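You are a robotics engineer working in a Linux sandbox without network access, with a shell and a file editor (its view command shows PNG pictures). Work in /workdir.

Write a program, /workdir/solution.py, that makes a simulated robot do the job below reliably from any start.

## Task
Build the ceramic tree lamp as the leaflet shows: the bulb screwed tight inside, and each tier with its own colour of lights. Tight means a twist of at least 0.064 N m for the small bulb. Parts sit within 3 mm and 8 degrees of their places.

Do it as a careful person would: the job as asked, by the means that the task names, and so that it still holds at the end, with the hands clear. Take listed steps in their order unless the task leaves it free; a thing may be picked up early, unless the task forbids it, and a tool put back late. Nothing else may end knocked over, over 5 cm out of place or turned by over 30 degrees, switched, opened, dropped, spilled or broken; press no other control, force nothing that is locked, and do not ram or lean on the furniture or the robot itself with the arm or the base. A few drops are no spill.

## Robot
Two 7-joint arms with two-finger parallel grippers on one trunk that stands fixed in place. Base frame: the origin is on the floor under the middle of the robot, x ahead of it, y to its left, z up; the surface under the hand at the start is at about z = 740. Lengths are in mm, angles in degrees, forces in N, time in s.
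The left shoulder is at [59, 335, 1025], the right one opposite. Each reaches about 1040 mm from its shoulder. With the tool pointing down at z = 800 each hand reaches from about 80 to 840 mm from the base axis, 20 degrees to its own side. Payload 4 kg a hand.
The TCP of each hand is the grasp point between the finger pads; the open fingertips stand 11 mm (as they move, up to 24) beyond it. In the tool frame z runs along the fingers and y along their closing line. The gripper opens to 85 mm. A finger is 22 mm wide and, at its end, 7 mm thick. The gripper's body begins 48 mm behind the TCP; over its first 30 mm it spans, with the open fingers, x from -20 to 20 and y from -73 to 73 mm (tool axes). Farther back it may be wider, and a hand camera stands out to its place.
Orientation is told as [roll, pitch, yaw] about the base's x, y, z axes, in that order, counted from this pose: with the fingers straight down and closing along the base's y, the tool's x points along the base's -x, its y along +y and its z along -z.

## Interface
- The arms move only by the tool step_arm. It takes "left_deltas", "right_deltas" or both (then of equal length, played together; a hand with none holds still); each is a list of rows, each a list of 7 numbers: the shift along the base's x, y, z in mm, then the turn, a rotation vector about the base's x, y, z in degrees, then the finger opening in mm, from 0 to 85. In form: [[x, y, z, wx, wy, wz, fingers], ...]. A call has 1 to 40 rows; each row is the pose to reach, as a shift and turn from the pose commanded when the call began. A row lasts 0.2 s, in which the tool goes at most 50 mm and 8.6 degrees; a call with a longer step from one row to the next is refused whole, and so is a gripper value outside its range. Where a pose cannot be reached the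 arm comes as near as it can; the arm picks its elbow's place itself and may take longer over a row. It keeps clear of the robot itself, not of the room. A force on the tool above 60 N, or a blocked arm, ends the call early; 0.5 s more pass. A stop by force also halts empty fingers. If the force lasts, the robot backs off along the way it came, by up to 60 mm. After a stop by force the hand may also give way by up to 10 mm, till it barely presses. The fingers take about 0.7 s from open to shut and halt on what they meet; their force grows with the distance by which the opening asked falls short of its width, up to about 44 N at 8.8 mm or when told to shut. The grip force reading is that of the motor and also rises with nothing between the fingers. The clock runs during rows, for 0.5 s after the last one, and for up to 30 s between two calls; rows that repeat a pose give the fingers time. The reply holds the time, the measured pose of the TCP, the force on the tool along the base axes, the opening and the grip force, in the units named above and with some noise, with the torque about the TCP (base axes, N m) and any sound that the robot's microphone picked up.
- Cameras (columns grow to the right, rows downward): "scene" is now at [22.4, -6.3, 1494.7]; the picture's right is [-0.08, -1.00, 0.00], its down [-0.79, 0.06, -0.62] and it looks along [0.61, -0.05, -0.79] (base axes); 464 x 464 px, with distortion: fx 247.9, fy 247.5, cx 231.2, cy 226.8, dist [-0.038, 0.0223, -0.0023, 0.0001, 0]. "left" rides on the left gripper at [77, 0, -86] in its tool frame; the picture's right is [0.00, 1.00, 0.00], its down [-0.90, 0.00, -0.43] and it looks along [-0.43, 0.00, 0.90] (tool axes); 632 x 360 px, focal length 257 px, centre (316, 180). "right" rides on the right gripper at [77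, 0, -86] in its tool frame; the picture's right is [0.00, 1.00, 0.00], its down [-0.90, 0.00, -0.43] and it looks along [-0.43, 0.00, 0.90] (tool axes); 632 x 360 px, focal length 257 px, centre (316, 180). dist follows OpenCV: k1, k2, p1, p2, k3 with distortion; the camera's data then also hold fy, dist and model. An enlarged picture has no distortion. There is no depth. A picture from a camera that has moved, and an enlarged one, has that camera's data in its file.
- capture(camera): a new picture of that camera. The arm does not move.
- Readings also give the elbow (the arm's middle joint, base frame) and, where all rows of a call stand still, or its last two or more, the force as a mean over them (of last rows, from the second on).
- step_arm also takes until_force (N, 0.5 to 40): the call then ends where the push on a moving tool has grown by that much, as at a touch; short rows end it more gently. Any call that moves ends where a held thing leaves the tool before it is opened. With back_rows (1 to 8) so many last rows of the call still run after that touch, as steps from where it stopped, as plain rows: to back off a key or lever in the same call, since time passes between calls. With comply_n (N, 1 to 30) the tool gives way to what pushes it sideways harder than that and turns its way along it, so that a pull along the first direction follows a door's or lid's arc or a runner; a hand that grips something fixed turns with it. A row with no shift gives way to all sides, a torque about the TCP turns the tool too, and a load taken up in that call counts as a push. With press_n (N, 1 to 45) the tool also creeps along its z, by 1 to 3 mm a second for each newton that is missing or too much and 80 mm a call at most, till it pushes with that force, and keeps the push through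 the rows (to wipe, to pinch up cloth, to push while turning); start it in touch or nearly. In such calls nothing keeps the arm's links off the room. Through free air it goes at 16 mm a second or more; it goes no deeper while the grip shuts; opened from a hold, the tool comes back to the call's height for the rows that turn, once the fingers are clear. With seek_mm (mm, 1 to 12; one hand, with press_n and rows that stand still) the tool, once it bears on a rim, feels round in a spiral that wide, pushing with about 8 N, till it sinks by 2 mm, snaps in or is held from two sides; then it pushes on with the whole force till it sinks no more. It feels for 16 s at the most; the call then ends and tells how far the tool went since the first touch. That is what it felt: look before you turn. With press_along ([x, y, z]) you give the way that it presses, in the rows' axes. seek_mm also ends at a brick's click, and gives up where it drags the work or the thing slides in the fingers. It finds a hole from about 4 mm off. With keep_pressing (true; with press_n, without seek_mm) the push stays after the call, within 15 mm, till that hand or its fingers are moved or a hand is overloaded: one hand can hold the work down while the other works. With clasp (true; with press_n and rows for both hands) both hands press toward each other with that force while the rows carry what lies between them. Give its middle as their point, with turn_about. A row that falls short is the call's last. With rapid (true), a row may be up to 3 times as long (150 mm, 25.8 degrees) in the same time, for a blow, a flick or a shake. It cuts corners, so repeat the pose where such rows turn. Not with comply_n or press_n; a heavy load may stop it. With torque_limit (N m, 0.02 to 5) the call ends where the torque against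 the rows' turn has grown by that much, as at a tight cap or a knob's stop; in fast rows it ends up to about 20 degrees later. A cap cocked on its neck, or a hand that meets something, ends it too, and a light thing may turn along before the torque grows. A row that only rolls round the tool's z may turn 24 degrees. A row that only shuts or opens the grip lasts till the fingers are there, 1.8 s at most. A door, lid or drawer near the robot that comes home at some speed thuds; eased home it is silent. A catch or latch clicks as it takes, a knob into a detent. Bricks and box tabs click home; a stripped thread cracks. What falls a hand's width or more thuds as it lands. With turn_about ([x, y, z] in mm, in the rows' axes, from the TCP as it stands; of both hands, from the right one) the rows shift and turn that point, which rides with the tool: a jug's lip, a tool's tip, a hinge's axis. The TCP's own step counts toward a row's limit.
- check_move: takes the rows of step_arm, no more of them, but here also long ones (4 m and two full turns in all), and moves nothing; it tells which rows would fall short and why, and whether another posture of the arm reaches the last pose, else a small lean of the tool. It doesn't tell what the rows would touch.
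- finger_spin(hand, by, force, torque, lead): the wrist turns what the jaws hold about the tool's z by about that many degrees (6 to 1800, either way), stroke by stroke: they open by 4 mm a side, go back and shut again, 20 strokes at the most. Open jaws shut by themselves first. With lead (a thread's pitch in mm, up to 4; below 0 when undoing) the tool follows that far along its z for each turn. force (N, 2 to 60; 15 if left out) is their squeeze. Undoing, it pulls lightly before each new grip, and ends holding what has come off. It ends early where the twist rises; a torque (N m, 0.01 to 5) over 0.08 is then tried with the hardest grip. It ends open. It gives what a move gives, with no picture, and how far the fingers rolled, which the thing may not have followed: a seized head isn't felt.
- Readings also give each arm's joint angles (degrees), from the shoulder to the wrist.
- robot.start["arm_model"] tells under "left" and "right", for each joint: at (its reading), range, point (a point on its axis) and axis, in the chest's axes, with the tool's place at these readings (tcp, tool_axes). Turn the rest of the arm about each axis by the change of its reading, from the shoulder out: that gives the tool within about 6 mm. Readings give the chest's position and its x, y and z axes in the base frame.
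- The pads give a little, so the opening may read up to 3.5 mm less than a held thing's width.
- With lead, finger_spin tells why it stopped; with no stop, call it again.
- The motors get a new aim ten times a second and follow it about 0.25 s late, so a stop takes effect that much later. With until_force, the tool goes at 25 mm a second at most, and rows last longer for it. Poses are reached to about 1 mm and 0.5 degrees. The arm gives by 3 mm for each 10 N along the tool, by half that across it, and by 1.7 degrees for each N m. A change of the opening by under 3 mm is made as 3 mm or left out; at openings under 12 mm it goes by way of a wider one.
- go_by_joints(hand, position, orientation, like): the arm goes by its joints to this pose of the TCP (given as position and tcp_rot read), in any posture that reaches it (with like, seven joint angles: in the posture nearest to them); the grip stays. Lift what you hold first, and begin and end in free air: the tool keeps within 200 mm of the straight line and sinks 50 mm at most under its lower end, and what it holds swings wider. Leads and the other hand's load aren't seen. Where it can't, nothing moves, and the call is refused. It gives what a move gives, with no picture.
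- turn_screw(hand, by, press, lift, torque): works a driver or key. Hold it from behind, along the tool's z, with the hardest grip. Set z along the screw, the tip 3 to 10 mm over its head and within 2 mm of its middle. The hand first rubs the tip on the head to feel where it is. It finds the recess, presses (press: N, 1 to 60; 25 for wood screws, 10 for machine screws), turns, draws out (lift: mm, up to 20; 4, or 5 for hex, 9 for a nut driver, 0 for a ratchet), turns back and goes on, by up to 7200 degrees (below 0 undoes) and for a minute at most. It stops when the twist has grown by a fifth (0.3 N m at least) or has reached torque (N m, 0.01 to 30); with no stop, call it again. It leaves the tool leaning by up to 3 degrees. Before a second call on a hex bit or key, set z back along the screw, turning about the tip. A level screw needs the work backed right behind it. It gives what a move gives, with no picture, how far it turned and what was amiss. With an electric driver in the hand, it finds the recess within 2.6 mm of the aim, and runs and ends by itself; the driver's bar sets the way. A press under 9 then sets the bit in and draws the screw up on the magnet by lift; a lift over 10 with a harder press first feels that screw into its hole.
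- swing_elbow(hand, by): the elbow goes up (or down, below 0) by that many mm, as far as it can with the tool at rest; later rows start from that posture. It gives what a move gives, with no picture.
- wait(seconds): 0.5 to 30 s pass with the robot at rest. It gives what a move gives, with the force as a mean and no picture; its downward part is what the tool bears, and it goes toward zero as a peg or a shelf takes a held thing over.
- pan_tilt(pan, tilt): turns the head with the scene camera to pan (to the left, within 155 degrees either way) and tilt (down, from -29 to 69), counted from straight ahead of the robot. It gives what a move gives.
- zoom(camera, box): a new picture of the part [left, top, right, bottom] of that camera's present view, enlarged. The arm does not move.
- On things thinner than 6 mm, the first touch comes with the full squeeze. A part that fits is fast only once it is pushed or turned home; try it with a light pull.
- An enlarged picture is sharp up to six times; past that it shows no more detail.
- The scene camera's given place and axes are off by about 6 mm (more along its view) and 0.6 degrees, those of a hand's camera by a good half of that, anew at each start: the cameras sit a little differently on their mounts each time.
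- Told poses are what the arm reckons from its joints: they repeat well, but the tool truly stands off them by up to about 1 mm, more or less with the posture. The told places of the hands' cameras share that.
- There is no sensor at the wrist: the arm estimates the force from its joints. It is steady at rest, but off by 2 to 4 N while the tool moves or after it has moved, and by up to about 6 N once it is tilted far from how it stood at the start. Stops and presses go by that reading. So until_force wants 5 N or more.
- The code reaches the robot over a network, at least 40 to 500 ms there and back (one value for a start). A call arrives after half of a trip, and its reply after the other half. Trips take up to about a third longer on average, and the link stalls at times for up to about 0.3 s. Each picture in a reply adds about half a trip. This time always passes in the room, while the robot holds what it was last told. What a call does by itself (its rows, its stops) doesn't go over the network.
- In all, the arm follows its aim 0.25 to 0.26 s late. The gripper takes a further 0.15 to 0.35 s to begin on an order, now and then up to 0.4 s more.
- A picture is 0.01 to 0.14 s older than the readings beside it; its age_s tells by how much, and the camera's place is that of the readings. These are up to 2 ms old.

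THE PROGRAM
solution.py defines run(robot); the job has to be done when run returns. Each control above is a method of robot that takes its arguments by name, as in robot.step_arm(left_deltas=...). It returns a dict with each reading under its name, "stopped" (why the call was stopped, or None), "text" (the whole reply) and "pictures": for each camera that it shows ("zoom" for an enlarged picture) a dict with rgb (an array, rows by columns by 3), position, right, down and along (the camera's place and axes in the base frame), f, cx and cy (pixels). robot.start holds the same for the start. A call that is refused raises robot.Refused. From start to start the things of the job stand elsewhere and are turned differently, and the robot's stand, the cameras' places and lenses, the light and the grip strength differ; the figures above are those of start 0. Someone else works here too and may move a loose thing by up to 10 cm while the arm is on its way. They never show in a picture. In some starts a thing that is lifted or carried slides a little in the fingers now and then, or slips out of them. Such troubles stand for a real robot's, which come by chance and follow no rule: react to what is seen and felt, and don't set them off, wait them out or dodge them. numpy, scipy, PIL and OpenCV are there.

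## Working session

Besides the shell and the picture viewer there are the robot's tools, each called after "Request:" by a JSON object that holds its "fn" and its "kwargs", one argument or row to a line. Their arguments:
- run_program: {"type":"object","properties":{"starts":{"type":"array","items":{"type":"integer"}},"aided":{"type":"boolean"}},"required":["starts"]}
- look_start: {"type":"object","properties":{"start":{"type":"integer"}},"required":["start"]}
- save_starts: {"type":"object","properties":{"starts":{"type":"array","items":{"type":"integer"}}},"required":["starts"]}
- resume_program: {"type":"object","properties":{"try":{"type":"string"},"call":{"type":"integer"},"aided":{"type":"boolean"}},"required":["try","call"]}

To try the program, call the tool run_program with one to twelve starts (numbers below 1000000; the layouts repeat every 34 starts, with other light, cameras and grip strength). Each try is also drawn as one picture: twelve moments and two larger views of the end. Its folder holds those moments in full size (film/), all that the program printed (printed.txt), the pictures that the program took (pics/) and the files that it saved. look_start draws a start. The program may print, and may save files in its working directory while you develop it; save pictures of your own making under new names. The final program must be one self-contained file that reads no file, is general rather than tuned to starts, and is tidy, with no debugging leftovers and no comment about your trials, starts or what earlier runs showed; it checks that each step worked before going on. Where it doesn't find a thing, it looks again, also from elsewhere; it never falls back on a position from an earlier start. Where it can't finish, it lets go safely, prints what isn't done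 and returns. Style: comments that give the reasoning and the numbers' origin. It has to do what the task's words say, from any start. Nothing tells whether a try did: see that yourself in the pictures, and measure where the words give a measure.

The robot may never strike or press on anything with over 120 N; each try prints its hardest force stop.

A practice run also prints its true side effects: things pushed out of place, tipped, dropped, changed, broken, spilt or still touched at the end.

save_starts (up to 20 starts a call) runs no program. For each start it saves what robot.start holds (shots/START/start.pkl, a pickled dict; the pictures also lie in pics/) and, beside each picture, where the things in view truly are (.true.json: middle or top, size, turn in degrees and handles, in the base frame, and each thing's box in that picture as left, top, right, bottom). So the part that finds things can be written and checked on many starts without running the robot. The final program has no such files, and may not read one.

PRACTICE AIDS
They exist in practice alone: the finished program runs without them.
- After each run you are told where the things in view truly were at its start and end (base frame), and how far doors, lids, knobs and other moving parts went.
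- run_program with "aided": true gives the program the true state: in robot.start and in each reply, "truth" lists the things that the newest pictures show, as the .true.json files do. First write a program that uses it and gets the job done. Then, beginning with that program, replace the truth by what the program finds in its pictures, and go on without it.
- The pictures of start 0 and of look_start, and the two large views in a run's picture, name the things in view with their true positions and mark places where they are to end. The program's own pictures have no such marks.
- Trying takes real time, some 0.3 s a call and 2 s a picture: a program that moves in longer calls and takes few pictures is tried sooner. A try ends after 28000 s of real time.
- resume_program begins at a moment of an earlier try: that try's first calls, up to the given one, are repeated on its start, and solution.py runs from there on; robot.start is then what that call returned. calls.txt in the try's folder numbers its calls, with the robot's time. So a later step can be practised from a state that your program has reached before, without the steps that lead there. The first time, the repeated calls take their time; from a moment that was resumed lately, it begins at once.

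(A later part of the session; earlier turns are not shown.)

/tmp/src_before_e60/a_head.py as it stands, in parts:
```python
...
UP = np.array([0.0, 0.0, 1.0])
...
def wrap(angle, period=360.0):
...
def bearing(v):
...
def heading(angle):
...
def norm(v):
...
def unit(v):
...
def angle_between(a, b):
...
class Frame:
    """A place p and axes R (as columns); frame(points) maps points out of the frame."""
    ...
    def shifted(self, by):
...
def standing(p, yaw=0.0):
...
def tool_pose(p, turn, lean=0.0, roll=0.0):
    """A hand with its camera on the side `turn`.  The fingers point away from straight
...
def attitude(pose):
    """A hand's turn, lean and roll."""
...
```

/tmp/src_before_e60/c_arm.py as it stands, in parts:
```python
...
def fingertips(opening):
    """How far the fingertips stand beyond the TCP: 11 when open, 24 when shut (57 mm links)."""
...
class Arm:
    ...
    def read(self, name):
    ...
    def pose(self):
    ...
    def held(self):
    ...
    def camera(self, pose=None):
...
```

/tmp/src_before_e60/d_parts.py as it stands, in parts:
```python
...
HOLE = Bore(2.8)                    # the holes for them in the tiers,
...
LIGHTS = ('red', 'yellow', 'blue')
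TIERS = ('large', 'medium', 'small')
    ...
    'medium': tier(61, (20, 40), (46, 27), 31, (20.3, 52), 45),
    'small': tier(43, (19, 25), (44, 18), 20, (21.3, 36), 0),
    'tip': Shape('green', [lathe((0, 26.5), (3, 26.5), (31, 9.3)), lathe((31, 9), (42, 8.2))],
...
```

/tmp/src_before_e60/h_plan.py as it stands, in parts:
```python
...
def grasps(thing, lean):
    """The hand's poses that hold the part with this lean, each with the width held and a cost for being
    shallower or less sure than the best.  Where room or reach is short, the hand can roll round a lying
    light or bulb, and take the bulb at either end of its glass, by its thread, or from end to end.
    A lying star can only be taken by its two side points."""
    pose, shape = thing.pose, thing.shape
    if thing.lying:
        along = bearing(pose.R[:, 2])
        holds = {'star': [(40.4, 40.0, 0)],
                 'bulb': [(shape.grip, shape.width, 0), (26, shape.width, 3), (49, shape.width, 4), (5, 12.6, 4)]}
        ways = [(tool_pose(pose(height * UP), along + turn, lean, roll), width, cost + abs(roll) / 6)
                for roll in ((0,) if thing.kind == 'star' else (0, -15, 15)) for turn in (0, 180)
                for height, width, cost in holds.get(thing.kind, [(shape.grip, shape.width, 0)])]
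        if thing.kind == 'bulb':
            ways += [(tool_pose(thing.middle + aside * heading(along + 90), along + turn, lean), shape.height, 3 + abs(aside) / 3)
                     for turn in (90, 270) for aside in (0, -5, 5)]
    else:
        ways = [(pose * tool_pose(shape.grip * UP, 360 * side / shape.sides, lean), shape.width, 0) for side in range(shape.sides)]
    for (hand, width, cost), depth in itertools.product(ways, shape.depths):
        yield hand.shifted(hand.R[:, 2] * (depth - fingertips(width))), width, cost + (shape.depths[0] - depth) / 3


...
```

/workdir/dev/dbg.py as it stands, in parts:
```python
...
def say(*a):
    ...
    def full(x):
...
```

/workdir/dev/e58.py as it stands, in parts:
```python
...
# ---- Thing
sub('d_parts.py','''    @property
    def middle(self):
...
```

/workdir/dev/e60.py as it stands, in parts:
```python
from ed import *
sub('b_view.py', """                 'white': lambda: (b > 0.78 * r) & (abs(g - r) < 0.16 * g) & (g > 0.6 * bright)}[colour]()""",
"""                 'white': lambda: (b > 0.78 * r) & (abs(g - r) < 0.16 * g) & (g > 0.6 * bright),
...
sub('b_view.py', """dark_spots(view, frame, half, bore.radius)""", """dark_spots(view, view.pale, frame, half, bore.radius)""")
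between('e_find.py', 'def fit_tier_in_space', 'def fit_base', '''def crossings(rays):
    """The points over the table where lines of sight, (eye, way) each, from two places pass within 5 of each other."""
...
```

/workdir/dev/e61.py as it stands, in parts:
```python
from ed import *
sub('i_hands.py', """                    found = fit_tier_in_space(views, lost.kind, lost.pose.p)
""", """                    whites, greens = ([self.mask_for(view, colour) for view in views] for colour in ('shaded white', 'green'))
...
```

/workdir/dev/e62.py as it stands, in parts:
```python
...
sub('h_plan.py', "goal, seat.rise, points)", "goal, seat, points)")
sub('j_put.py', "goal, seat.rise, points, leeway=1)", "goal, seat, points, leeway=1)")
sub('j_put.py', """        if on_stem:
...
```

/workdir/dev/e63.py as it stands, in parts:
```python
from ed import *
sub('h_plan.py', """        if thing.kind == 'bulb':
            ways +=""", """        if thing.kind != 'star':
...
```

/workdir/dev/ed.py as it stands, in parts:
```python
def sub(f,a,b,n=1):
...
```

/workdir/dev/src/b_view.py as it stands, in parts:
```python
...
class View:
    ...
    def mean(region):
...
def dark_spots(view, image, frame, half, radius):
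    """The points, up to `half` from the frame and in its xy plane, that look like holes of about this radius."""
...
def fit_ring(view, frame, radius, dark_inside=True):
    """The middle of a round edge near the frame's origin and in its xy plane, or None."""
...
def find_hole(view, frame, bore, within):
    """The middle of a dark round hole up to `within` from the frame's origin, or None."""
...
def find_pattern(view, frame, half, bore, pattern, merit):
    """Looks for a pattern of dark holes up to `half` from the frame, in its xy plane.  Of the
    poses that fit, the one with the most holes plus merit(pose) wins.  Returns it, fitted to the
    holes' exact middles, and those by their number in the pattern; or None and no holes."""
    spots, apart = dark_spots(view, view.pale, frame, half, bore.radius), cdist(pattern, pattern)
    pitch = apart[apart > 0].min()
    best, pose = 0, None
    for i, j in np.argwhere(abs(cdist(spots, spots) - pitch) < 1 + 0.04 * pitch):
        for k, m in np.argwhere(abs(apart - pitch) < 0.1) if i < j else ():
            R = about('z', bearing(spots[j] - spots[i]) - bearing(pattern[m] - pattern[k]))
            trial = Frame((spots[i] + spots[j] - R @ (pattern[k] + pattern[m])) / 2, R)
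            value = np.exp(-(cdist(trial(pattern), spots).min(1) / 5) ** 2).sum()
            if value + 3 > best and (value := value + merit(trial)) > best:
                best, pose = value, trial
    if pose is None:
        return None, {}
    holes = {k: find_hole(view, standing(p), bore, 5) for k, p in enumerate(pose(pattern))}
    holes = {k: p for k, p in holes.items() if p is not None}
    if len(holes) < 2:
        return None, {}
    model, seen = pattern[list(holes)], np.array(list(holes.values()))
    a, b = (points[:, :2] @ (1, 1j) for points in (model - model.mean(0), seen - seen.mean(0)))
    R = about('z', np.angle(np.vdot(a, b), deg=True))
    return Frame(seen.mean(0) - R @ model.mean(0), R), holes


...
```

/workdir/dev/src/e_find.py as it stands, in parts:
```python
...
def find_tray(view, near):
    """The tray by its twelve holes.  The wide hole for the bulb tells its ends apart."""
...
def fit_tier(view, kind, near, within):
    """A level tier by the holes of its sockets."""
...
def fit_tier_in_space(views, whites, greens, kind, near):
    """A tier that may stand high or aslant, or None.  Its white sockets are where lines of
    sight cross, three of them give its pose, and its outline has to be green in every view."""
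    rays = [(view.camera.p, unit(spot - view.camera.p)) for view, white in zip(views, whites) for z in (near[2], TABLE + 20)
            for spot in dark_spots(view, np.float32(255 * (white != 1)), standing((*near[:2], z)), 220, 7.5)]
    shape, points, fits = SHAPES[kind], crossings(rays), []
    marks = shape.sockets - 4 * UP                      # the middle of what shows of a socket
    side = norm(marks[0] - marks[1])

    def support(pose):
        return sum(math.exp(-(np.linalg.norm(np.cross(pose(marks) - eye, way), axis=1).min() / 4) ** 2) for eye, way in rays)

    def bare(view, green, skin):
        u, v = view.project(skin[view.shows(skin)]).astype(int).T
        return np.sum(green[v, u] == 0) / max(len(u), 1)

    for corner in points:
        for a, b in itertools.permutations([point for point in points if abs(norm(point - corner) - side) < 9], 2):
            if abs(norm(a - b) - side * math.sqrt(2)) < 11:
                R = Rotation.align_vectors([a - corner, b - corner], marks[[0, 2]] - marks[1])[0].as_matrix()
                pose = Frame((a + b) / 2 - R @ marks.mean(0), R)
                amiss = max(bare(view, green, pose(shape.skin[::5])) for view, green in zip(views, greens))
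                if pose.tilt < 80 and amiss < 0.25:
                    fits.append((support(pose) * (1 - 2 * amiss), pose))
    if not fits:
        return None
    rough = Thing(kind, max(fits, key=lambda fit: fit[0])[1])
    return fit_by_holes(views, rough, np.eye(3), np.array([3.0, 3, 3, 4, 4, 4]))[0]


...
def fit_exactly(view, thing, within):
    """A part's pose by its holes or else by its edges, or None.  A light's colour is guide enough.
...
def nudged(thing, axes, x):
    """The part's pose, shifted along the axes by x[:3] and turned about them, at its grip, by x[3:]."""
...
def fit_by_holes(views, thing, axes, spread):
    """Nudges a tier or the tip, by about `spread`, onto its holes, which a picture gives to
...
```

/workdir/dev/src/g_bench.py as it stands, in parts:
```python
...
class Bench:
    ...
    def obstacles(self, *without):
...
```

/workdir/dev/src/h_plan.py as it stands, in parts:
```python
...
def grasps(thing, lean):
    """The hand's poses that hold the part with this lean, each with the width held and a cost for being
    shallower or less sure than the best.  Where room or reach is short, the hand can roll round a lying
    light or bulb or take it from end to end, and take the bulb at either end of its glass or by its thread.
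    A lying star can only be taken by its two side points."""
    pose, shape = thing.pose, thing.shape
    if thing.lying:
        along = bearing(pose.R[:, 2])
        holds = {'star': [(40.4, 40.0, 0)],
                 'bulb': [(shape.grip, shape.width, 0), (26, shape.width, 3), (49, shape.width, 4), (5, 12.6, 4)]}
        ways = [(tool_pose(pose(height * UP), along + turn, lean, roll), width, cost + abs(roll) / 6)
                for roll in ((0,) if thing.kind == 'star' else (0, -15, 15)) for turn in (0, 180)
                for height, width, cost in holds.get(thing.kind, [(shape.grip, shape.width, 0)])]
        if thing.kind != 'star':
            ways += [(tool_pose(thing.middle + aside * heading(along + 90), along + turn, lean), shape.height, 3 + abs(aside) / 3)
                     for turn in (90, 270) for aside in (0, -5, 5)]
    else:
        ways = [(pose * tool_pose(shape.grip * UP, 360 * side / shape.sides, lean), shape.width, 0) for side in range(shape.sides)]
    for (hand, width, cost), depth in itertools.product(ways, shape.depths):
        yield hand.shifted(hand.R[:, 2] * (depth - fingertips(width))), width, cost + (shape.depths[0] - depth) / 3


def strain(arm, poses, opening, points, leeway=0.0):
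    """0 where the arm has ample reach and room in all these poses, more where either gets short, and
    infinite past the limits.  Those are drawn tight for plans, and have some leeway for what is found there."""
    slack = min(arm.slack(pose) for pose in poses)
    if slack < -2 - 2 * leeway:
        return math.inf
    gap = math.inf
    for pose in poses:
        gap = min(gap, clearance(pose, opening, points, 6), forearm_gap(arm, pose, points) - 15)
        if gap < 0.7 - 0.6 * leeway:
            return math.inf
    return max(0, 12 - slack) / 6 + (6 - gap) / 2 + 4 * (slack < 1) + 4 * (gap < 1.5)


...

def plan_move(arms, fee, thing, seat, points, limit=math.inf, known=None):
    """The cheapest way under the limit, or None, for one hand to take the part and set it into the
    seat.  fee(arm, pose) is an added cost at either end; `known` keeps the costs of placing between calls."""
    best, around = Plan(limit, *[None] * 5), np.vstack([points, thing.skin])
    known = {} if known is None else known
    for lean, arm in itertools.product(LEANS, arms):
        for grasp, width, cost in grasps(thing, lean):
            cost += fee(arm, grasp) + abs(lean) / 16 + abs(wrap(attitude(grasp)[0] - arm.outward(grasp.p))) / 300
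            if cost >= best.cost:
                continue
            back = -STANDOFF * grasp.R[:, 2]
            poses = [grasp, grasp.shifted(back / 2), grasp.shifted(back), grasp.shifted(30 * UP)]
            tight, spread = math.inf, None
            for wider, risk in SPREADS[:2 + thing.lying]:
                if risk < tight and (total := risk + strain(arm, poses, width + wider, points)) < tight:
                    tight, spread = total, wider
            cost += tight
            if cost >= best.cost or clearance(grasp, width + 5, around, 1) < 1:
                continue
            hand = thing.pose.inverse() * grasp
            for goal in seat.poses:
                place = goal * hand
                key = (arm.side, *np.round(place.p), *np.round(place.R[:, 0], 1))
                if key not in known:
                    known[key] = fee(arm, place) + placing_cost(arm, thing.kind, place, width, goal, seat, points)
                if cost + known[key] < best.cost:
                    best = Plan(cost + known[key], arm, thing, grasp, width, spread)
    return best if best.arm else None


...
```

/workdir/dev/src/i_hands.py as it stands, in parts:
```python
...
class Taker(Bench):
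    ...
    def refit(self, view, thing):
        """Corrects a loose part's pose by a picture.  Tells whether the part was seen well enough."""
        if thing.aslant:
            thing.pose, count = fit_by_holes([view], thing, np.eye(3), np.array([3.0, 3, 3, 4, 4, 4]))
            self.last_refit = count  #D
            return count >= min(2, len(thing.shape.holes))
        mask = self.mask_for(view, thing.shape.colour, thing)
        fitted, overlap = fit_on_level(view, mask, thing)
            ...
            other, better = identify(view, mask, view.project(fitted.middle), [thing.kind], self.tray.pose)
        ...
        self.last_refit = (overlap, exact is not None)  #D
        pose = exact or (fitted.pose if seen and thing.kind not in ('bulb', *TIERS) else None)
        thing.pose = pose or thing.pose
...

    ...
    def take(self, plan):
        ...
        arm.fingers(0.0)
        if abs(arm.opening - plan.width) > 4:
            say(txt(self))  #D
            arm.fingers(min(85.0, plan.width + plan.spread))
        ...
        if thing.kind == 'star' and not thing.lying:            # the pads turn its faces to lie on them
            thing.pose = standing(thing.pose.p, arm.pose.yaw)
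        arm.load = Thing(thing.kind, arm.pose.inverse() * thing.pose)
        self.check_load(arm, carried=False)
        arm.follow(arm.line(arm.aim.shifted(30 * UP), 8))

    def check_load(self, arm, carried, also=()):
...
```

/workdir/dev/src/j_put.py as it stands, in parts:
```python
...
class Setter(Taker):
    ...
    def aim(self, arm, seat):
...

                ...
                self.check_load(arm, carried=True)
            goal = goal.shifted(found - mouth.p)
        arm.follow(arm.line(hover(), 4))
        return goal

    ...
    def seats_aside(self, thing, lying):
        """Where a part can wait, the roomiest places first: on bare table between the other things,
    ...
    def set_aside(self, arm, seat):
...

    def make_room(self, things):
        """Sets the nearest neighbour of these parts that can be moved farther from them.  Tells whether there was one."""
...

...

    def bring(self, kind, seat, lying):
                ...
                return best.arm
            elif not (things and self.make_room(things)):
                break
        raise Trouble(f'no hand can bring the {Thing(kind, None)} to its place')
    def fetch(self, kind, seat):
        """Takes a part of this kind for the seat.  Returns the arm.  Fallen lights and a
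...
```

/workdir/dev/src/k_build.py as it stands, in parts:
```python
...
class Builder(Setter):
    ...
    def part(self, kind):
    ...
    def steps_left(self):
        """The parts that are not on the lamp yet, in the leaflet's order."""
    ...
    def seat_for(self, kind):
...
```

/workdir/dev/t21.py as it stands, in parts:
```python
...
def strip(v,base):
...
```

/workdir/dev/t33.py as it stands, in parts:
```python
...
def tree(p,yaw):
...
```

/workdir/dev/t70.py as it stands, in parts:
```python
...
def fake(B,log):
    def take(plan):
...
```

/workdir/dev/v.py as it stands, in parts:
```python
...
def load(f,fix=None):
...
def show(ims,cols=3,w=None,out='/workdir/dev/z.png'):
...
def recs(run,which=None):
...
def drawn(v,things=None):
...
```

View /workdir/dev/z.png

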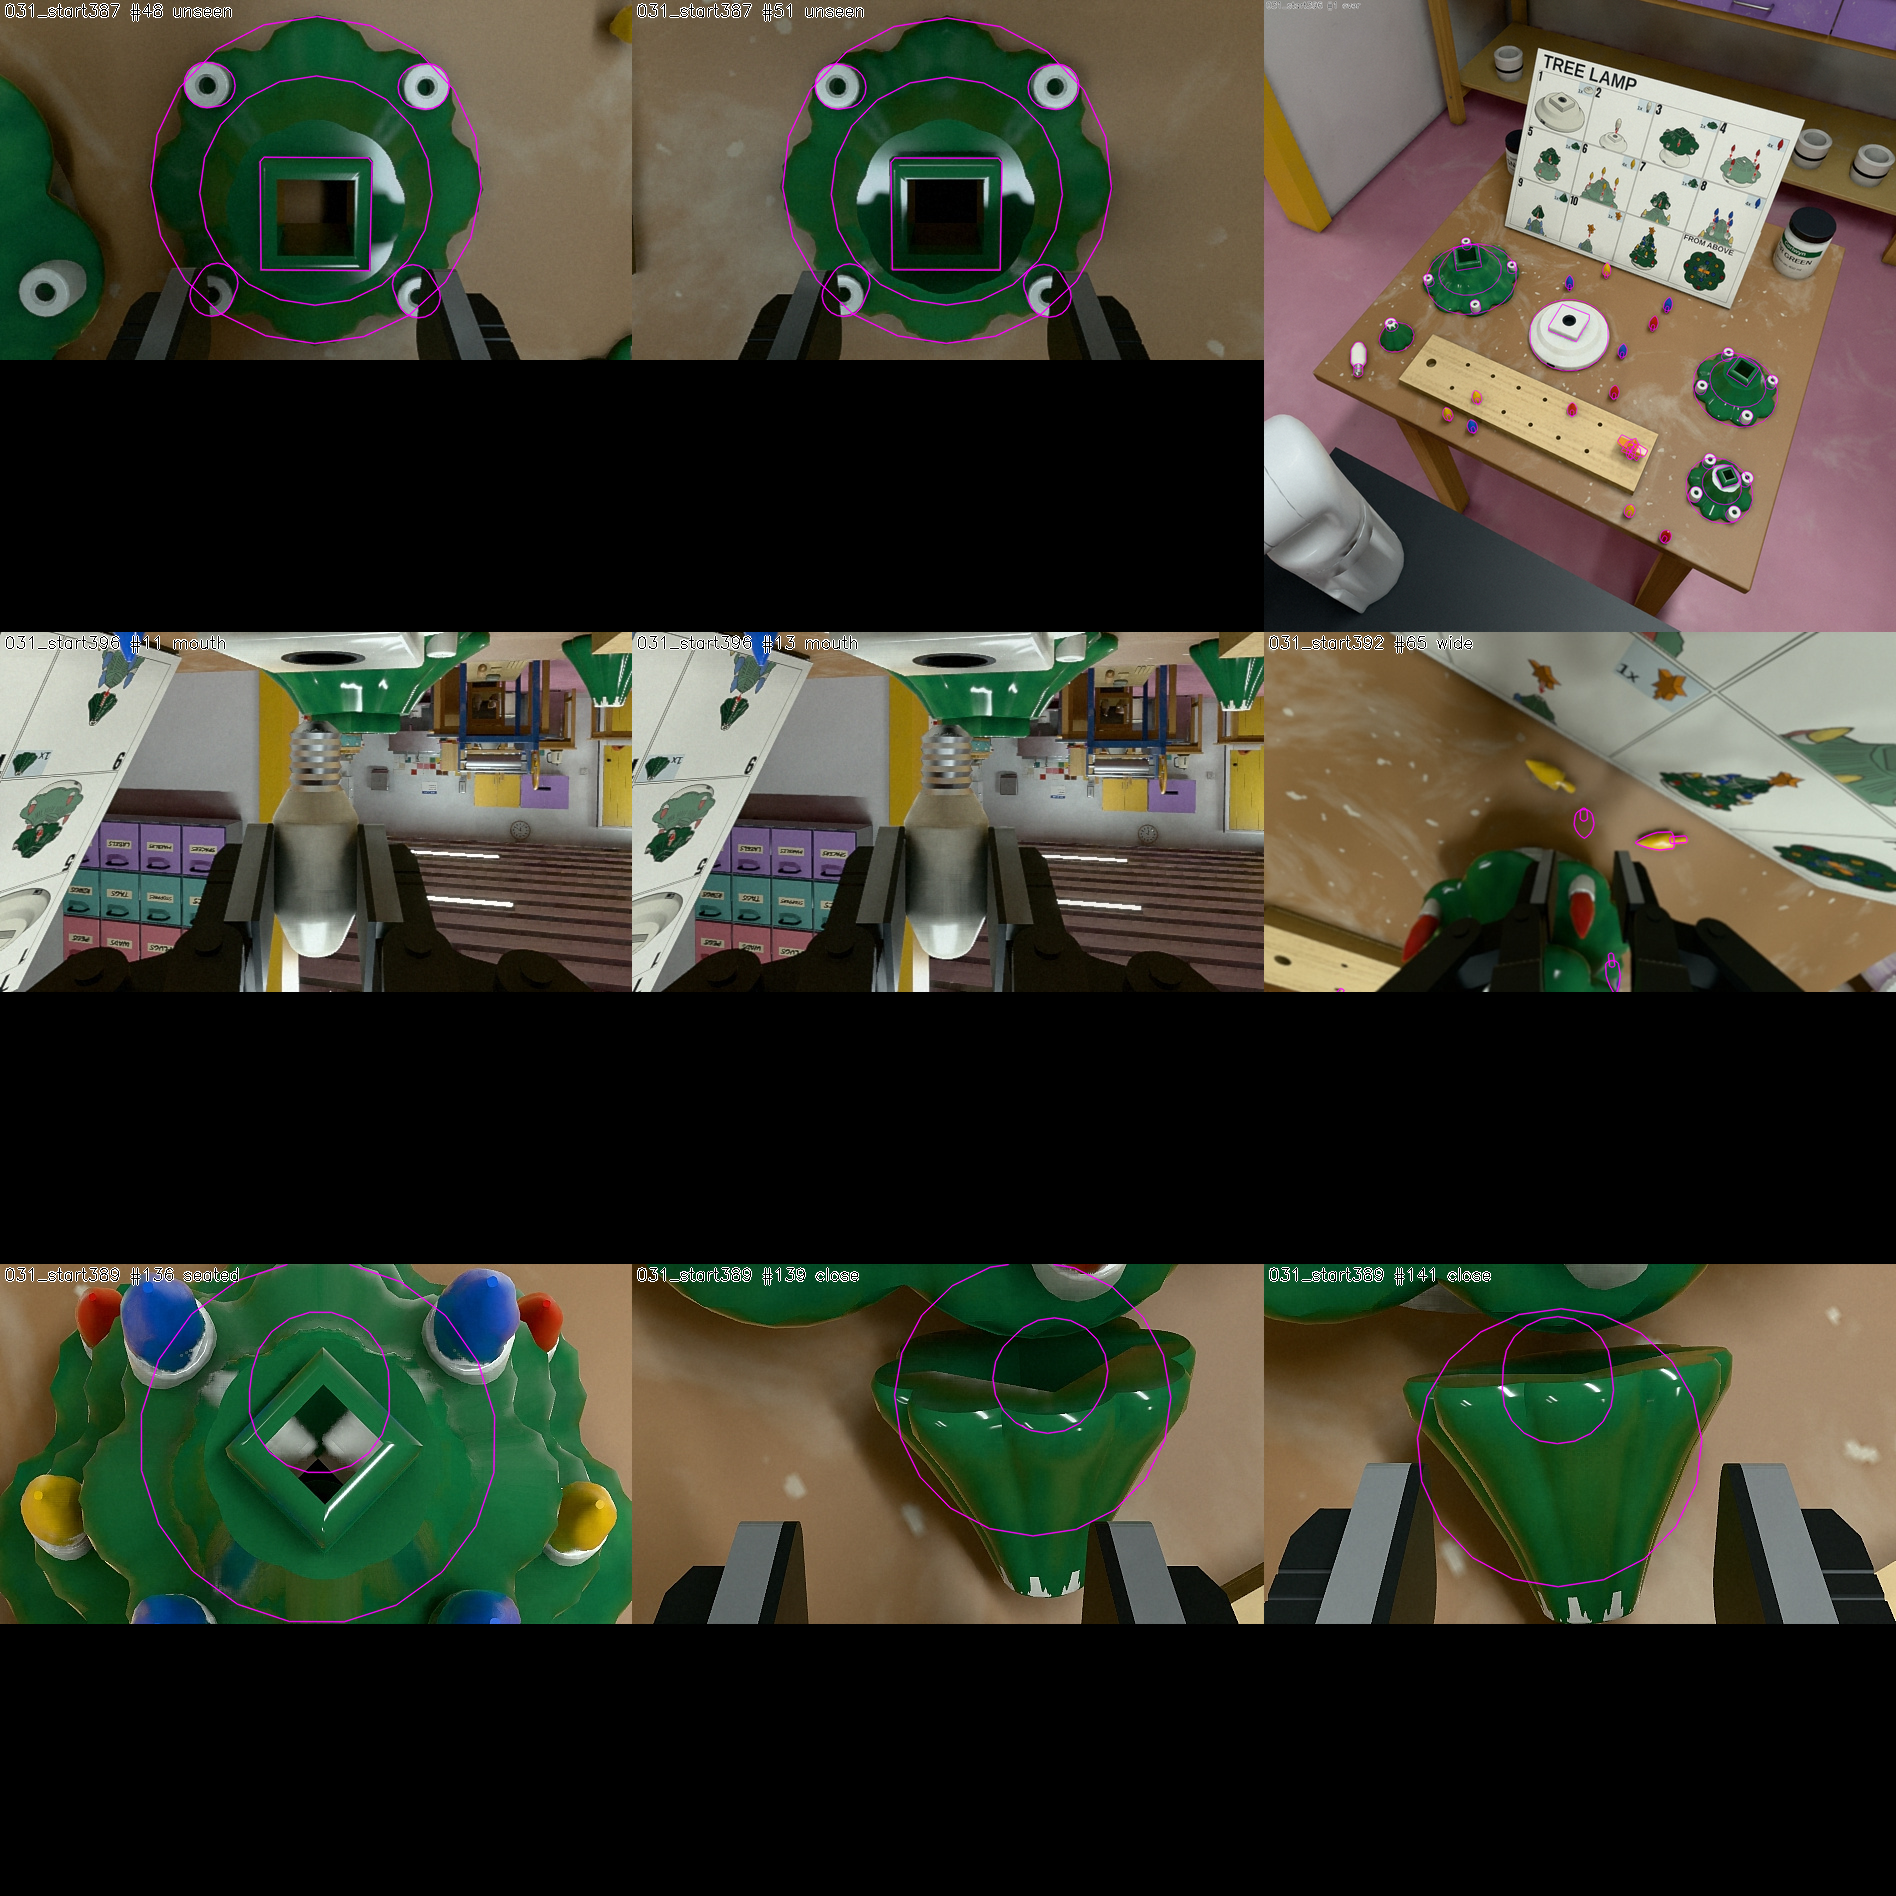

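```bash
cd /workdir; python3 - <<'EOF'
import glob,re,collections
C=collections.Counter(); bad=[]
for f in sorted(glob.glob('runs/02[6-9]_start*/log.txt')+glob.glob('runs/03*_start*/log.txt')):
    L=open(f).read().split('\n'); kind=None; put=None
    for i,l in enumerate(L):
        m=re.search(r' take (\w+)',l)
        if m: kind=m.group(1); lean=l.split('[')[1].split()[1]
        m=re.search(r'#(\d+) (close|unseen) \(([\d.]+) (\w+)\)',l)
        if m and kind in('large','medium','small','tip'):
            C[kind,m.group(4)]+=1
            if m.group(4)=='False': bad.append((f.split('/')[1],m.group(1),kind,lean,m.group(3)))
        if ' put ' in l: put=l
        m=re.search(r'#(\d+) mouth \[(.*)\]',l)
        if m:
            v=[float(x) for x in m.group(2).split()]
            if (v[0]**2+v[1]**2)**.5>1.8: print(f.split('/')[1],put[6:90],m.group(1),v)
print(C); print(bad)
EOF
cd dev; cat > t72.py <<'EOF'
from v import *
v=next(recs('031_start387',[48])); t=v.things[0]; pat=t.shape.holes
fr=standing(t.pose.p+pat[0,2]*UP)
print(dark_spots(v,v.pale,fr,71,2.8)); print(t.pose(pat)); print([find_hole(v,standing(p),HOLE,5) for p in t.pose(pat)])
for run,k,ns in [(390,'small',range(107,113)),(394,'small',range(91,97)),(395,'medium',range(49,55)),(393,'large',range(15,21)),(397,'large',range(13,19))]:
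    V=[x for x in recs(f'031_start{run}',list(ns)) if x.tag=='space']; p=V[-1].things[0]
    print(run,len(V),fit_by_holes(V,p,np.eye(3),np.full(6,3.))[1])
EOF
python3 t72.py
```

```text
027_start230 put red light [731.0 -101.5 783.0] [135.2 -4.3] 37 [-0.2, -1.8, 0.0]
027_start347 put red light [618.8 -157.9 747.0] [14.5 -0.2] 112 [-0.6, 1.7, 0.0]
027_start347 put red light [618.8 -157.9 747.0] [14.9 0.0] 122 [-0.7, 1.8, 0.0]
027_start347 put red light [618.8 -157.9 747.0] [14.6 -0.5] 133 [-0.6, 1.7, 0.0]
027_start347 put red light [618.8 -157.9 747.0] [14.6 0.2] 138 [-0.5, 1.8, 0.0]
027_start347 put red light [618.8 -157.9 747.0] [14.6 -0.2] 143 [-0.7, 1.9, 0.0]
027_start347 put red light [618.8 -157.9 747.0] [14.6 -0.1] 148 [-0.5, 2.0, 0.0]
027_start347 put red light [618.8 -157.9 747.0] [15.0 0.3] 154 [-0.5, 2.0, 0.0]
027_start347 put red light [618.8 -157.9 747.0] [14.9 0.1] 159 [-0.6, 1.9, 0.0]
027_start347 put red light [618.8 -157.9 747.0] [14.9 0.1] 164 [-0.3, 1.8, 0.0]
027_start347 put red light [618.8 -157.9 747.0] [14.9 -0.2] 169 [-0.5, 1.8, 0.0]
027_start350 put red light [636.6 -45.4 783.0] [15.0 0.2] 32 [-0.9, 1.7, 0.0]
027_start350 put blue light [607.7 -63.7 878.3] [29.9 0.2] 103 [1.8, -0.6, 0.0]
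027_start352 put yellow light [677.5 -49.2 831.3] [60.2 0.1] 68 [1.9, -0.8, 0.0]
027_start353 put bulb [660.9 -251.8 777.0] [-105.2 -66.2] 13 [1.5, 3.3, 0.0]
027_start353 put red light [607.6 -290.7 783.0] [-120.1 0.3] 45 [-0.8, 2.1, 0.0]
027_start357 put red light [690.6 -116.5 783.0] [-45.2 7.9] 44 [-1.1, 1.6, 0.0]
027_start357 put yellow light [641.9 -113.6 831.3] [-89.6 -0.3] 63 [-1.7, 1.8, 0.0]
027_start357 put yellow light [698.9 -67.1 831.3] [0.1 3.8] 70 [-2.1, -0.6, 0.0]
027_start357 put blue light [613.5 111.3 749.1] [-14.9 -0.2] 131 [1.7, -0.6, 0.0]
027_start357 put blue light [613.5 111.3 749.1] [45.7 3.9] 152 [1.9, -0.6, 0.0]
027_start357 put blue light [613.5 111.3 749.1] [30.6 4.0] 158 [1.8, -0.8, 0.0]
027_start357 put blue light [613.5 111.3 749.1] [45.6 3.8] 163 [1.8, -0.6, 0.0]
027_start357 put blue light [613.5 111.3 749.1] [45.1 3.8] 169 [1.8, -0.6, 0.0]
027_start357 put blue light [613.5 111.3 749.1] [45.4 4.0] 174 [2.1, -0.5, 0.0]
028_start347 put yellow light [741.4 -262.6 831.3] [0.0 -0.3] 79 [-1.1, 1.8, 0.0]
028_start357 put blue light [671.9 -38.4 878.3] [44.8 4.1] 109 [1.8, 0.3, 0.0]
028_start360 put blue light [705.2 -158.3 878.3] [134.7 0.4] 108 [-0.5, 2.0, 0.0]
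028_start360 put blue light [709.9 -107.6 878.3] [44.7 4.3] 115 [0.5, 2.1, 0.0]
028_start367 put bulb [520.2 254.9 777.0] [119.8 -66.1] 11 [-1.1, 1.8, 0.0]
029_start343 put bulb [714.3 -132.3 777.0] [89.8 -66.1 -0.0] 7 [-0.1, 1.8, 0.0]
029_start349 put red light [553.4 -61.5 783.0] [345.0 0.1 -0.2] 44 [1.6, -2.3, 0.0]
029_start349 put blue light [629.9 -136.2 878.3] [315.2 -4.1 0.1] 105 [2.1, 0.8, 0.0]
029_start349 put blue light [578.2 -86.1 878.3] [314.9 4.0 -0.1] 112 [2.8, -2.1, 0.0]
029_start349 put star [603.3 -111.8 943.0] [46.0 0.0 -0.1] 124 [-1.6, 1.5, 0.0]
029_start351 put bulb [467.3 266.6 777.0] [105.3 -65.9 -0.2] 11 [-0.8, 3.6, 0.0]
029_start362 put blue light [466.9 218.6 878.3] [270.0 -16.0 0.2] 102 [1.0, -1.8, 0.0]
029_start362 put blue light [433.9 257.3 878.3] [179.9 -23.8 0.1] 109 [-2.0, -1.0, 0.0]
029_start367 put bulb [520.4 254.6 777.0] [119.8 -65.9 0.2] 11 [-1.1, 1.7, 0.0]
029_start370 put blue light [621.3 -241.2 878.3] [300.0 -0.0 0.1] 99 [1.7, -0.6, 0.0]
029_start370 put blue light [633.6 -191.8 878.3] [30.0 -8.0 -0.2] 106 [1.8, -0.3, 0.0]
029_start371 put blue light [620.9 -240.8 878.3] [30.2 4.2 0.0] 102 [2.3, -0.5, 0.0]
029_start371 put blue light [669.9 -254.8 878.3] [300.1 0.3 -0.2] 109 [2.3, -0.6, 0.0]
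030_start380 put bulb [654.1 -80.9 777.0] [120.0 -58.2 0.1] 7 [-1.3, 2.0, 0.0]
031_start389 put blue light [679.0 -96.6 878.3] [224.9 -23.5 -0.2] 109 [-2.9, -0.8, 0.0]
031_start393 put blue light [694.8 -216.4 878.3] [45.1 -0.1 -0.1] 122 [1.9, -0.0, 0.0]
031_start396 put bulb [471.5 254.8 777.0] [254.8 -66.3 0.2] 11 [0.2, 6.6, 0.0]
031_start396 put bulb [471.5 254.8 777.0] [254.8 -66.3 0.2] 13 [0.0, 5.8, 0.0]
031_start396 put bulb [471.5 254.8 777.0] [255.2 -65.9 -0.2] 20 [0.2, 6.6, 0.0]
Counter({('large', 'True'): 62, ('medium', 'True'): 50, ('tip', 'True'): 39, ('small', 'True'): 38, ('small', 'False'): 35, ('medium', 'False'): 20, ('large', 'False'): 12, ('tip', 'False'): 2})
[('027_start353', '91', 'small', '8.0]', '0.72'), ('027_start353', '94', 'small', '-4.0]', '0.78'), ('027_start353', '97', 'small', '-4.0]', '0.78'), ('029_start367', '18', 'large', '-8.0', '0.82'), ('029_start367', '20', 'large', '0.0', '0.75'), ('029_start367', '23', 'large', '-8.0', '0.82'), ('029_start367', '25', 'large', '0.0', '0.77'), ('029_start367', '28', 'large', '-8.0', '0.82'), ('029_start367', '30', 'large', '0.0', '0.76'), ('029_start370', '48', 'medium', '0.0', '0.83'), ('030_start375', '102', 'small', '-4.0', '0.59'), ('030_start375', '105', 'small', '-4.0', '0.84'), ('030_start375', '108', 'small', '-4.0', '0.54'), ('030_start375', '115', 'small', '-4.0', '0.62'), ('030_start375', '118', 'small', '-4.0', '0.69'), ('030_start375', '120', 'small', '-4.0', '0.68'), ('030_start375', '123', 'small', '8.0', '0.72'), ('030_start375', '125', 'small', '-24.0', '0.74'), ('030_start380', '60', 'medium', '0.0', '0.57'), ('030_start380', '62', 'medium', '0.0', '0.74'), ('030_start380', '65', 'medium', '0.0', '0.71'), ('030_start380', '68', 'medium', '0.0', '0.83'), ('030_start380', '71', 'medium',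 '8.0', '0.69'), ('030_start380', '73', 'medium', '0.0', '0.59'), ('030_start380', '76', 'medium', '8.0', '0.79'), ('030_start380', '78', 'medium', '0.0', '0.49'), ('030_start382', '102', 'small', '16.0', '0.90'), ('030_start382', '105', 'small', '16.0', '0.92'), ('030_start382', '108', 'small', '-16.0', '0.64'), ('030_start382', '110', 'small', '24.0', '0.96'), ('030_start382', '113', 'small', '16.0', '0.91'), ('030_start382', '116', 'small', '-16.0', '0.50'), ('030_start382', '119', 'small', '16.0', '0.91'), ('030_start382', '121', 'small', '0.0', '0.79'), ('030_start383', '25', 'large', '0.0', '0.75'), ('030_start383', '27', 'large', '0.0', '0.80'), ('030_start383', '35', 'large', '0.0', '0.83'), ('030_start383', '37', 'large', '0.0', '0.79'), ('030_start383', '40', 'large', '16.0', '0.84'), ('030_start383', '42', 'large', '8.0', '0.86'), ('031_start387', '48', 'medium', '16.0', '0.88'), ('031_start387', '51', 'medium', '16.0', '0.88'), ('031_start387', '54', 'medium', '16.0', '0.88'), ('031_start389', '139', 'tip', '32.0', '0.83'), ('031_start389', '141', 'tip', '48.0', '0.71'), ('031_start390', '118', 'small', '0.0', '0.72'), ('031_start390', '121', 'small', '0.0', '0.58'), ('031_start390', '124', 'small', '0.0', '0.84'), ('031_start390', '127', 'small', '0.0', '0.67'), ('031_start390', '130', 'small', '0.0', '0.72'), ('031_start390', '133', 'small', '0.0', '0.58'), ('031_start390', '136', 'small', '0.0', '0.84'), ('031_start390', '139', 'small', '0.0', '0.67'), ('031_start394', '102', 'small', '0.0', '0.53'), ('031_start394', '105', 'small', '0.0', '0.54'), ('031_start394', '108', 'small', '0.0', '0.79'), ('031_start394', '111', 'small', '0.0', '0.53'), ('031_start394', '114', 'small', '0.0', '0.54'), ('031_start394', '117', 'small', '0.0', '0.79'), ('031_start394',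 '120', 'small', '-4.0', '0.80'), ('031_start394', '123', 'small', '24.0', '0.74'), ('031_start395', '60', 'medium', '0.0', '0.86'), ('031_start395', '63', 'medium', '0.0', '0.82'), ('031_start395', '66', 'medium', '0.0', '0.71'), ('031_start395', '69', 'medium', '0.0', '0.84'), ('031_start395', '72', 'medium', '0.0', '0.85'), ('031_start395', '75', 'medium', '0.0', '0.83'), ('031_start395', '78', 'medium', '0.0', '0.71'), ('031_start395', '81', 'medium', '0.0', '0.84')]
[[ 576.8  -395.41  759.1 ]
 [ 555.8  -394.01  759.1 ]
 [ 565.6  -394.01  759.1 ]
 [ 555.8  -357.61  759.1 ]
 [ 618.1  -352.71  759.1 ]
 [ 522.9  -345.71  759.1 ]
 [ 616.7  -340.81  759.1 ]
 [ 536.2  -338.01  759.1 ]
 [ 616.   -330.31  759.1 ]]
[[ 565.86 -394.2   759.1 ]
 [ 616.89 -341.25  759.1 ]
 [ 563.93 -290.22  759.1 ]
 [ 512.9  -343.18  759.1 ]]
[array([ 565.71, -394.  ,  759.1 ]), array([ 616.75, -341.09,  759.1 ]), None, None]
390 4 1
394 4 1
395 5 0
393 3 4
397 3 2
```

```bash
cd /workdir/dev; cat > e64.py <<'EOF'
from ed import *
sub('b_view.py', """    spots, apart = dark_spots(view, view.pale, frame, half, bore.radius), cdist(pattern, pattern)
""", """    spots = [fit_ring(view, standing(spot), bore.radius) for spot in dark_spots(view, view.pale, frame, half, bore.radius)]
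    spots, apart = np.reshape([spot for spot in spots if spot is not None], (-1, 3)), cdist(pattern, pattern)
""")
sub('e_find.py', """    return fit_by_holes(views, rough, np.eye(3), np.array([3.0, 3, 3, 4, 4, 4]))[0]
""", """    pose, holes = fit_by_holes(views, rough, np.eye(3), np.array([3.0, 3, 3, 4, 4, 4]))
    return pose if holes >= 2 else None
""")
EOF
python3 e64.py; cat > t73.py <<'EOF'
from v import *
import time,collections
C=collections.Counter(); A=collections.defaultdict(list)
for run in sorted(glob.glob('/workdir/runs/029_start*')+glob.glob('/workdir/runs/031_start*'))[int(sys.argv[1])::2]:
    run=run.split('/')[-1]; D=pickle.load(open(f'/workdir/runs/{run}/recs.pkl','rb'))['recs']
    ns=[d['n'] for d in D if d['tag'] in('close','unseen','seated') and d['things'][0][0] in TIERS]
    for v in recs(run,ns):
        t=v.things[0]
        if t.pose.tilt>4: continue
        p=fit_tier(v,t.kind,standing(t.pose.p,t.pose.yaw),10); was=('False' not in v.info and 'None' not in v.info)
        C[v.tag,was,p is not None]+=1
        if was!=(p is not None) or (p and was and norm(p.p-t.pose.p)>1.5): print(run,v.n,v.tag,v.info,p and (p.p-t.pose.p))
    for v in recs(run,[1]):
        t0=time.time(); tr=find_tray(v,v.B.centre); t1=time.time()
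        ex=[fit_exactly(v,t,15) is not None for t in v.things if t.kind in TIERS]
        print(run,tr and (tr.p-v.B.tray.pose.p).round(1),ex,round(t1-t0,1))
    for d in D:
        if d['tag']=='mouth' and 'None' not in d['info'] and d['load'][0] in LIGHTS:
            off=np.array([float(x) for x in d['info'].strip('()[]').split()]); held=Frame(*d['hand'])*Frame(*d['load'][1:])
            way=held.p-d['camera'][0]; way[2]=0; A[d['load'][0] if held.p[2]>790 else 'tray'].append((off@unit(way),np.cross(unit(way),off)[2]))
print(C)
for k,a in A.items(): print(k,len(a),np.mean(a,0),np.std(a,0))
EOF
(python3 t73.py 0 > /tmp/a1.txt & python3 t73.py 1 > /tmp/a2.txt; wait); cat /tmp/a1.txt /tmp/a2.txt | cut -c1-200
```

```text
029_start341 [-0.  0.  0.] [True, True, True] 0.7
029_start343 [ 0. -0.  0.] [True, True, True] 0.6
029_start351 [-0. -0.  0.] [True, True, True] 0.6
029_start367 [ 0. -0.  0.] [True, True, True] 0.6
029_start370 [0. 0. 0.] [True, True, True] 0.6
029_start372 [0. 0. 0.] [True, True, True] 0.6
031_start386 [-0.  0.  0.] [True, True, True] 0.7
031_start388 [-0. -0.  0.] [True, True, True] 0.6
031_start390 [ 0. -0.  0.] [True, True, True] 0.7
031_start392 [0. 0. 0.] [True, True, True] 0.6
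031_start394 [0. 0. 0.] [True, True, True] 0.7
031_start396 [ 0. -0.  0.] [True, True, True] 0.6
Counter({('close', True, True): 32, ('seated', True, True): 25, ('unseen', False, False): 17, ('close', False, False): 6})
red 42 [0.1  0.01] [0.45 0.56]
yellow 34 [ 0.05 -0.11] [0.5  0.65]
blue 17 [-0.63  0.15] [0.49 0.51]
tray 7 [0.1  0.24] [0.61 0.32]
029_start342 [-0.  0.  0.] [True, True, True] 0.7
029_start349 [0. 0. 0.] [True, True, True] 0.6
029_start362 [ 0. -0.  0.] [True, True, True] 0.7
029_start368 [-0. -0.  0.] [True, True, True] 0.6
029_start371 [ 0. -0.  0.] [True, True, True] 0.6
029_start373 [ 0. -0.  0.] [True, True, True] 0.6
031_start387 48 unseen ((0.88 False)) [-0.12  0.19  0.  ]
031_start387 51 unseen ((0.88 False)) [-0.09  0.22  0.  ]
031_start387 54 unseen ((0.88 False)) [-0.08  0.16  0.  ]
031_start387 [-0. -0.  0.] [True, True, True] 0.7
031_start389 [ 0. -0.  0.] [True, True, True] 0.6
031_start391 [0. 0. 0.] [True, True, True] 0.7
031_start393 [-0. -0.  0.] [True, True, True] 0.6
031_start395 [-0. -0.  0.] [True, True, True] 0.7
031_start397 [-0.  0.  0.] [True, True, True] 0.6
Counter({('close', True, True): 32, ('seated', True, True): 27, ('unseen', False, False): 8, ('unseen', False, True): 3})
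red 42 [-0.01 -0.12] [0.49 0.56]
yellow 31 [-0.19 -0.02] [0.39 0.63]
blue 30 [-0.91 -0.04] [0.87 0.83]
tray 9 [0.24 0.05] [0.3  0.26]
```

```bash
cd /workdir/dev; cat > t74.py <<'EOF'
from v import *
import collections,re
A=collections.defaultdict(list)
for run in sorted(glob.glob('/workdir/runs/029_start*')+glob.glob('/workdir/runs/031_start*')):
    D=pickle.load(open(f'{run}/recs.pkl','rb'))['recs']
    for d in D:
        if d['tag']=='seated' and 'None' not in d['info']:
            A[d['things'][0][0]].append([float(x) for x in re.findall(r'\[(.*?)\]',d['info'])[0].split()])
for k,a in A.items(): print(k,len(a),np.mean(a,0),np.std(a,0))
v=next(recs('029_start370',[48])); t=v.things[0]; print(t.pose.tilt,fit_tier(v,t.kind,t.pose,10))
ims=[drawn(v)]
for n in (105,112): ims.append(drawn(next(recs('029_start349',[n])),[t for t in next(recs('029_start349',[n])).B.tree if t.kind=='small']))
show(ims,3,632)
EOF
python3 t74.py
```

```text
large 22 [0.05 0.01 0.01] [0.3  0.48 0.28]
medium 17 [-0.19 -0.03  0.03] [0.39 0.36 0.27]
small 13 [-0.32  0.13 -1.06] [0.51 0.44 0.17]
tip 10 [ 0.1  -0.18  0.  ] [0.51 0.47 0.  ]
0.0 None
```

View /workdir/dev/z.png

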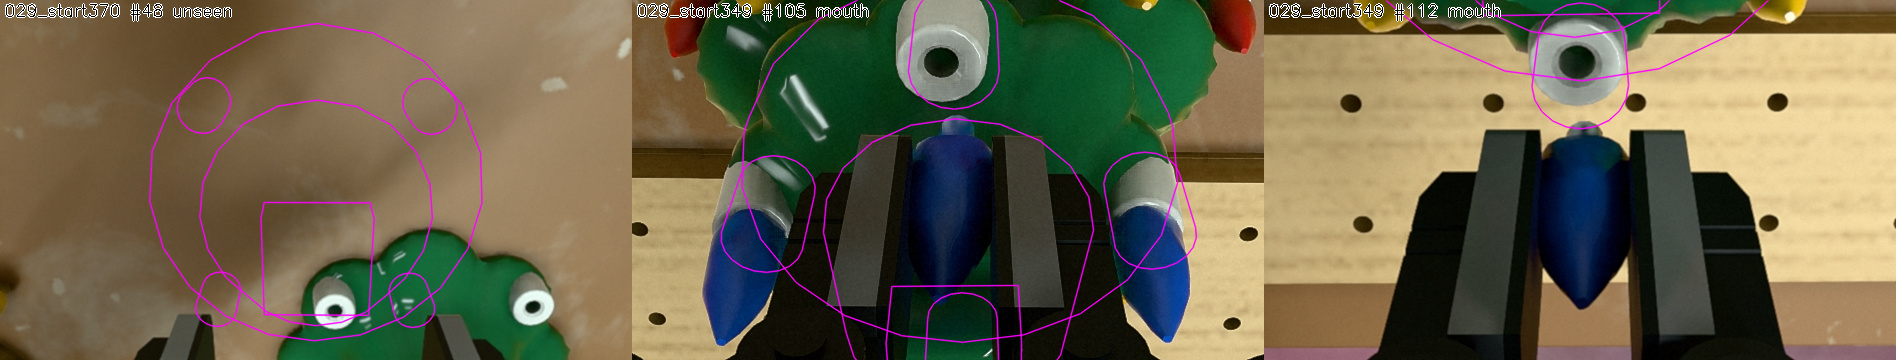

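```bash
cd /workdir/dev; cat > e65.py <<'EOF'
from ed import *
sub('d_parts.py', "20, (21.3, 36), 0)", "20, (20.2, 36), 0)")
sub('i_hands.py', "(fitted.pose if seen and thing.kind not in ('bulb', *TIERS) else None)", "(fitted.pose if seen and thing.kind in ('star', *LIGHTS) else None)")
sub('j_put.py', """            goal = goal.shifted(found - mouth.p)
""", """            shift, sight = found - mouth.p, mouth.p - view.camera.p
            if angle_between(sight, -UP) > 65:          # so flat a view tells only how far the mouth is to the side
                across = heading(bearing(sight) + 90)
                shift = shift @ across * across
            goal = goal.shifted(shift)
""")
sub('h_plan.py', """        if thing.kind != 'star':
            ways +=""", """        if thing.kind == 'bulb':
            ways +=""")
sub('h_plan.py', """the hand can roll round a lying
    light or bulb or take it from end to end, and take the bulb at either end of its glass or by its thread.
    A lying star""", """the hand can roll round a lying
    light or bulb, and take the bulb at either end of its glass, by its thread, or from end to end.
    A lying star""")
sub('h_plan.py', """def strain(arm,""", '''def pinches(thing, lean):
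    """Like grasps, for a lying light and at any angle to it: the closing pads turn it, or take it by its ends.
    A corner of each pad comes down to 2.5 over the ground, in line with the light's thick part."""
    point, along = thing.pose(17 * UP), bearing(thing.pose.R[:, 2])
    for skew in range(0, 360, 15):
        R = tool_pose(point, along + skew, lean).R
        low, high = np.sort((thing.skin - point) @ R[:, 1])[[0, -1]]
        corner = np.array([-8 * np.sign(lean) * (abs(lean) > 10), -(low + high) / 2, fingertips(high - low + 8)])
        yield Frame(point - 4.1 * UP - R @ corner, R), high - low, abs(wrap(skew, 180)) / 45


def strain(arm,''')
sub('h_plan.py', "limit=math.inf, known=None):", "limit=math.inf, known=None, holds=grasps):")
sub('h_plan.py', "for grasp, width, cost in grasps(thing, lean):", "for grasp, width, cost in holds(thing, lean):")
sub('i_hands.py', """        if abs(arm.opening - plan.width) > 4:
""", """        pinched = thing.kind in LIGHTS and thing.lying
        if not (thing.shape.width if pinched else plan.width) - 4 < arm.opening < plan.width + 4:
""")
sub('i_hands.py', """            thing.pose = standing(thing.pose.p, arm.pose.yaw)
""", """            thing.pose = standing(thing.pose.p, arm.pose.yaw)
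        if pinched and arm.opening < thing.shape.width + 4:
            skew = wrap(attitude(arm.pose)[0] - bearing(thing.pose.R[:, 2]), 180)
            thing.pose = nudged(thing, np.eye(3), np.array([0, 0, 0, 0, 0, skew]))
""")
sub('j_put.py', """    def make_room(self, things):""", '''    def pull_out(self, thing):
        """Lays a fallen light that is too close to something for a proper grip in the open.  Tells whether that could be done."""
        for aside in self.seats_aside(thing, lying=True):
            if norm(aside.poses[0].p - thing.pose.p) > 50:
                plan = plan_move(self.arms, self.fee, thing, aside, self.obstacles(thing), holds=pinches)
                if plan:
                    say('pull out')  #D
                    self.take(plan)
                    self.set_aside(plan.arm, aside)
                    return True
        return False

    def make_room(self, things):''')
sub('j_put.py', """            elif not (things and self.make_room(things)):
""", """            elif not (things and (lying and kind in LIGHTS and any(map(self.pull_out, things)) or self.make_room(things))):
""")
EOF
python3 e65.py; cat > t75.py <<'EOF'
from t70 import *
for run in sys.argv[1:]:
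    run='031_start'+run; D=pickle.load(open(f'/workdir/runs/{run}/recs.pkl','rb'))['recs']; n=[d['n'] for d in D if d['tag']=='over'][-1]
    B=next(recs(run,[n])).B
    for a in B.arms: a.load=None
    k=B.steps_left()[0]; log=[]; fake(B,log); t0=time.time(); t=[x for x in B.loose if x.kind==k][0]; d=t.middle-B.tree[0].pose.p
    print(run,k,t.middle,t.pose.R[:,2],'r',round(norm(d[:2])),'side',round(wrap(bearing(d)-bearing(B.tree[0].pose.p))))
    try: B.fetch(k,B.seat_for(k)); ok='OK'
    except Trouble as e: ok='FAIL'
    print(ok,log,round(time.time()-t0),flush=True)
EOF
(python3 t75.py 387 388 392 > /tmp/a1.txt 2>&1 & python3 t75.py 393 396 397 > /tmp/a2.txt 2>&1; wait); cat /tmp/a1.txt /tmp/a2.txt | cut -c1-300
```

```text
031_start387 red [ 578.56 -207.74  746.6 ] [0.51 0.86 0.  ] r 75 side -170
FAIL [] 10
031_start388 red [575.92 -94.34 746.6 ] [-0.85 -0.52  0.  ] r 92 side -165
pull out
OK ['take red l 9.1 [-32.  -0.] +16.0', 'set l-32', 'take red l 11.7 [-24.  -0.] +16.0', 'set l66', 'take red r 2.4 [ 4. -0.] +16.0'] 77
031_start392 yellow [ 732.79 -264.85  746.6 ] [0.74 0.67 0.  ] r 122 side -4
FAIL [] 6
031_start393 blue [ 744.07 -186.87  746.6 ] [-0.85  0.53  0.  ] r 91 side 56
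FAIL [] 9
031_start396 red [398.56 259.07 746.6 ] [0.51 0.86 0.  ] r 74 side 154
FAIL [] 11
031_start397 large [ 664.24 -159.82  818.59] [0.75 0.29 0.6 ] r 52 side 33
FAIL [] 0
```

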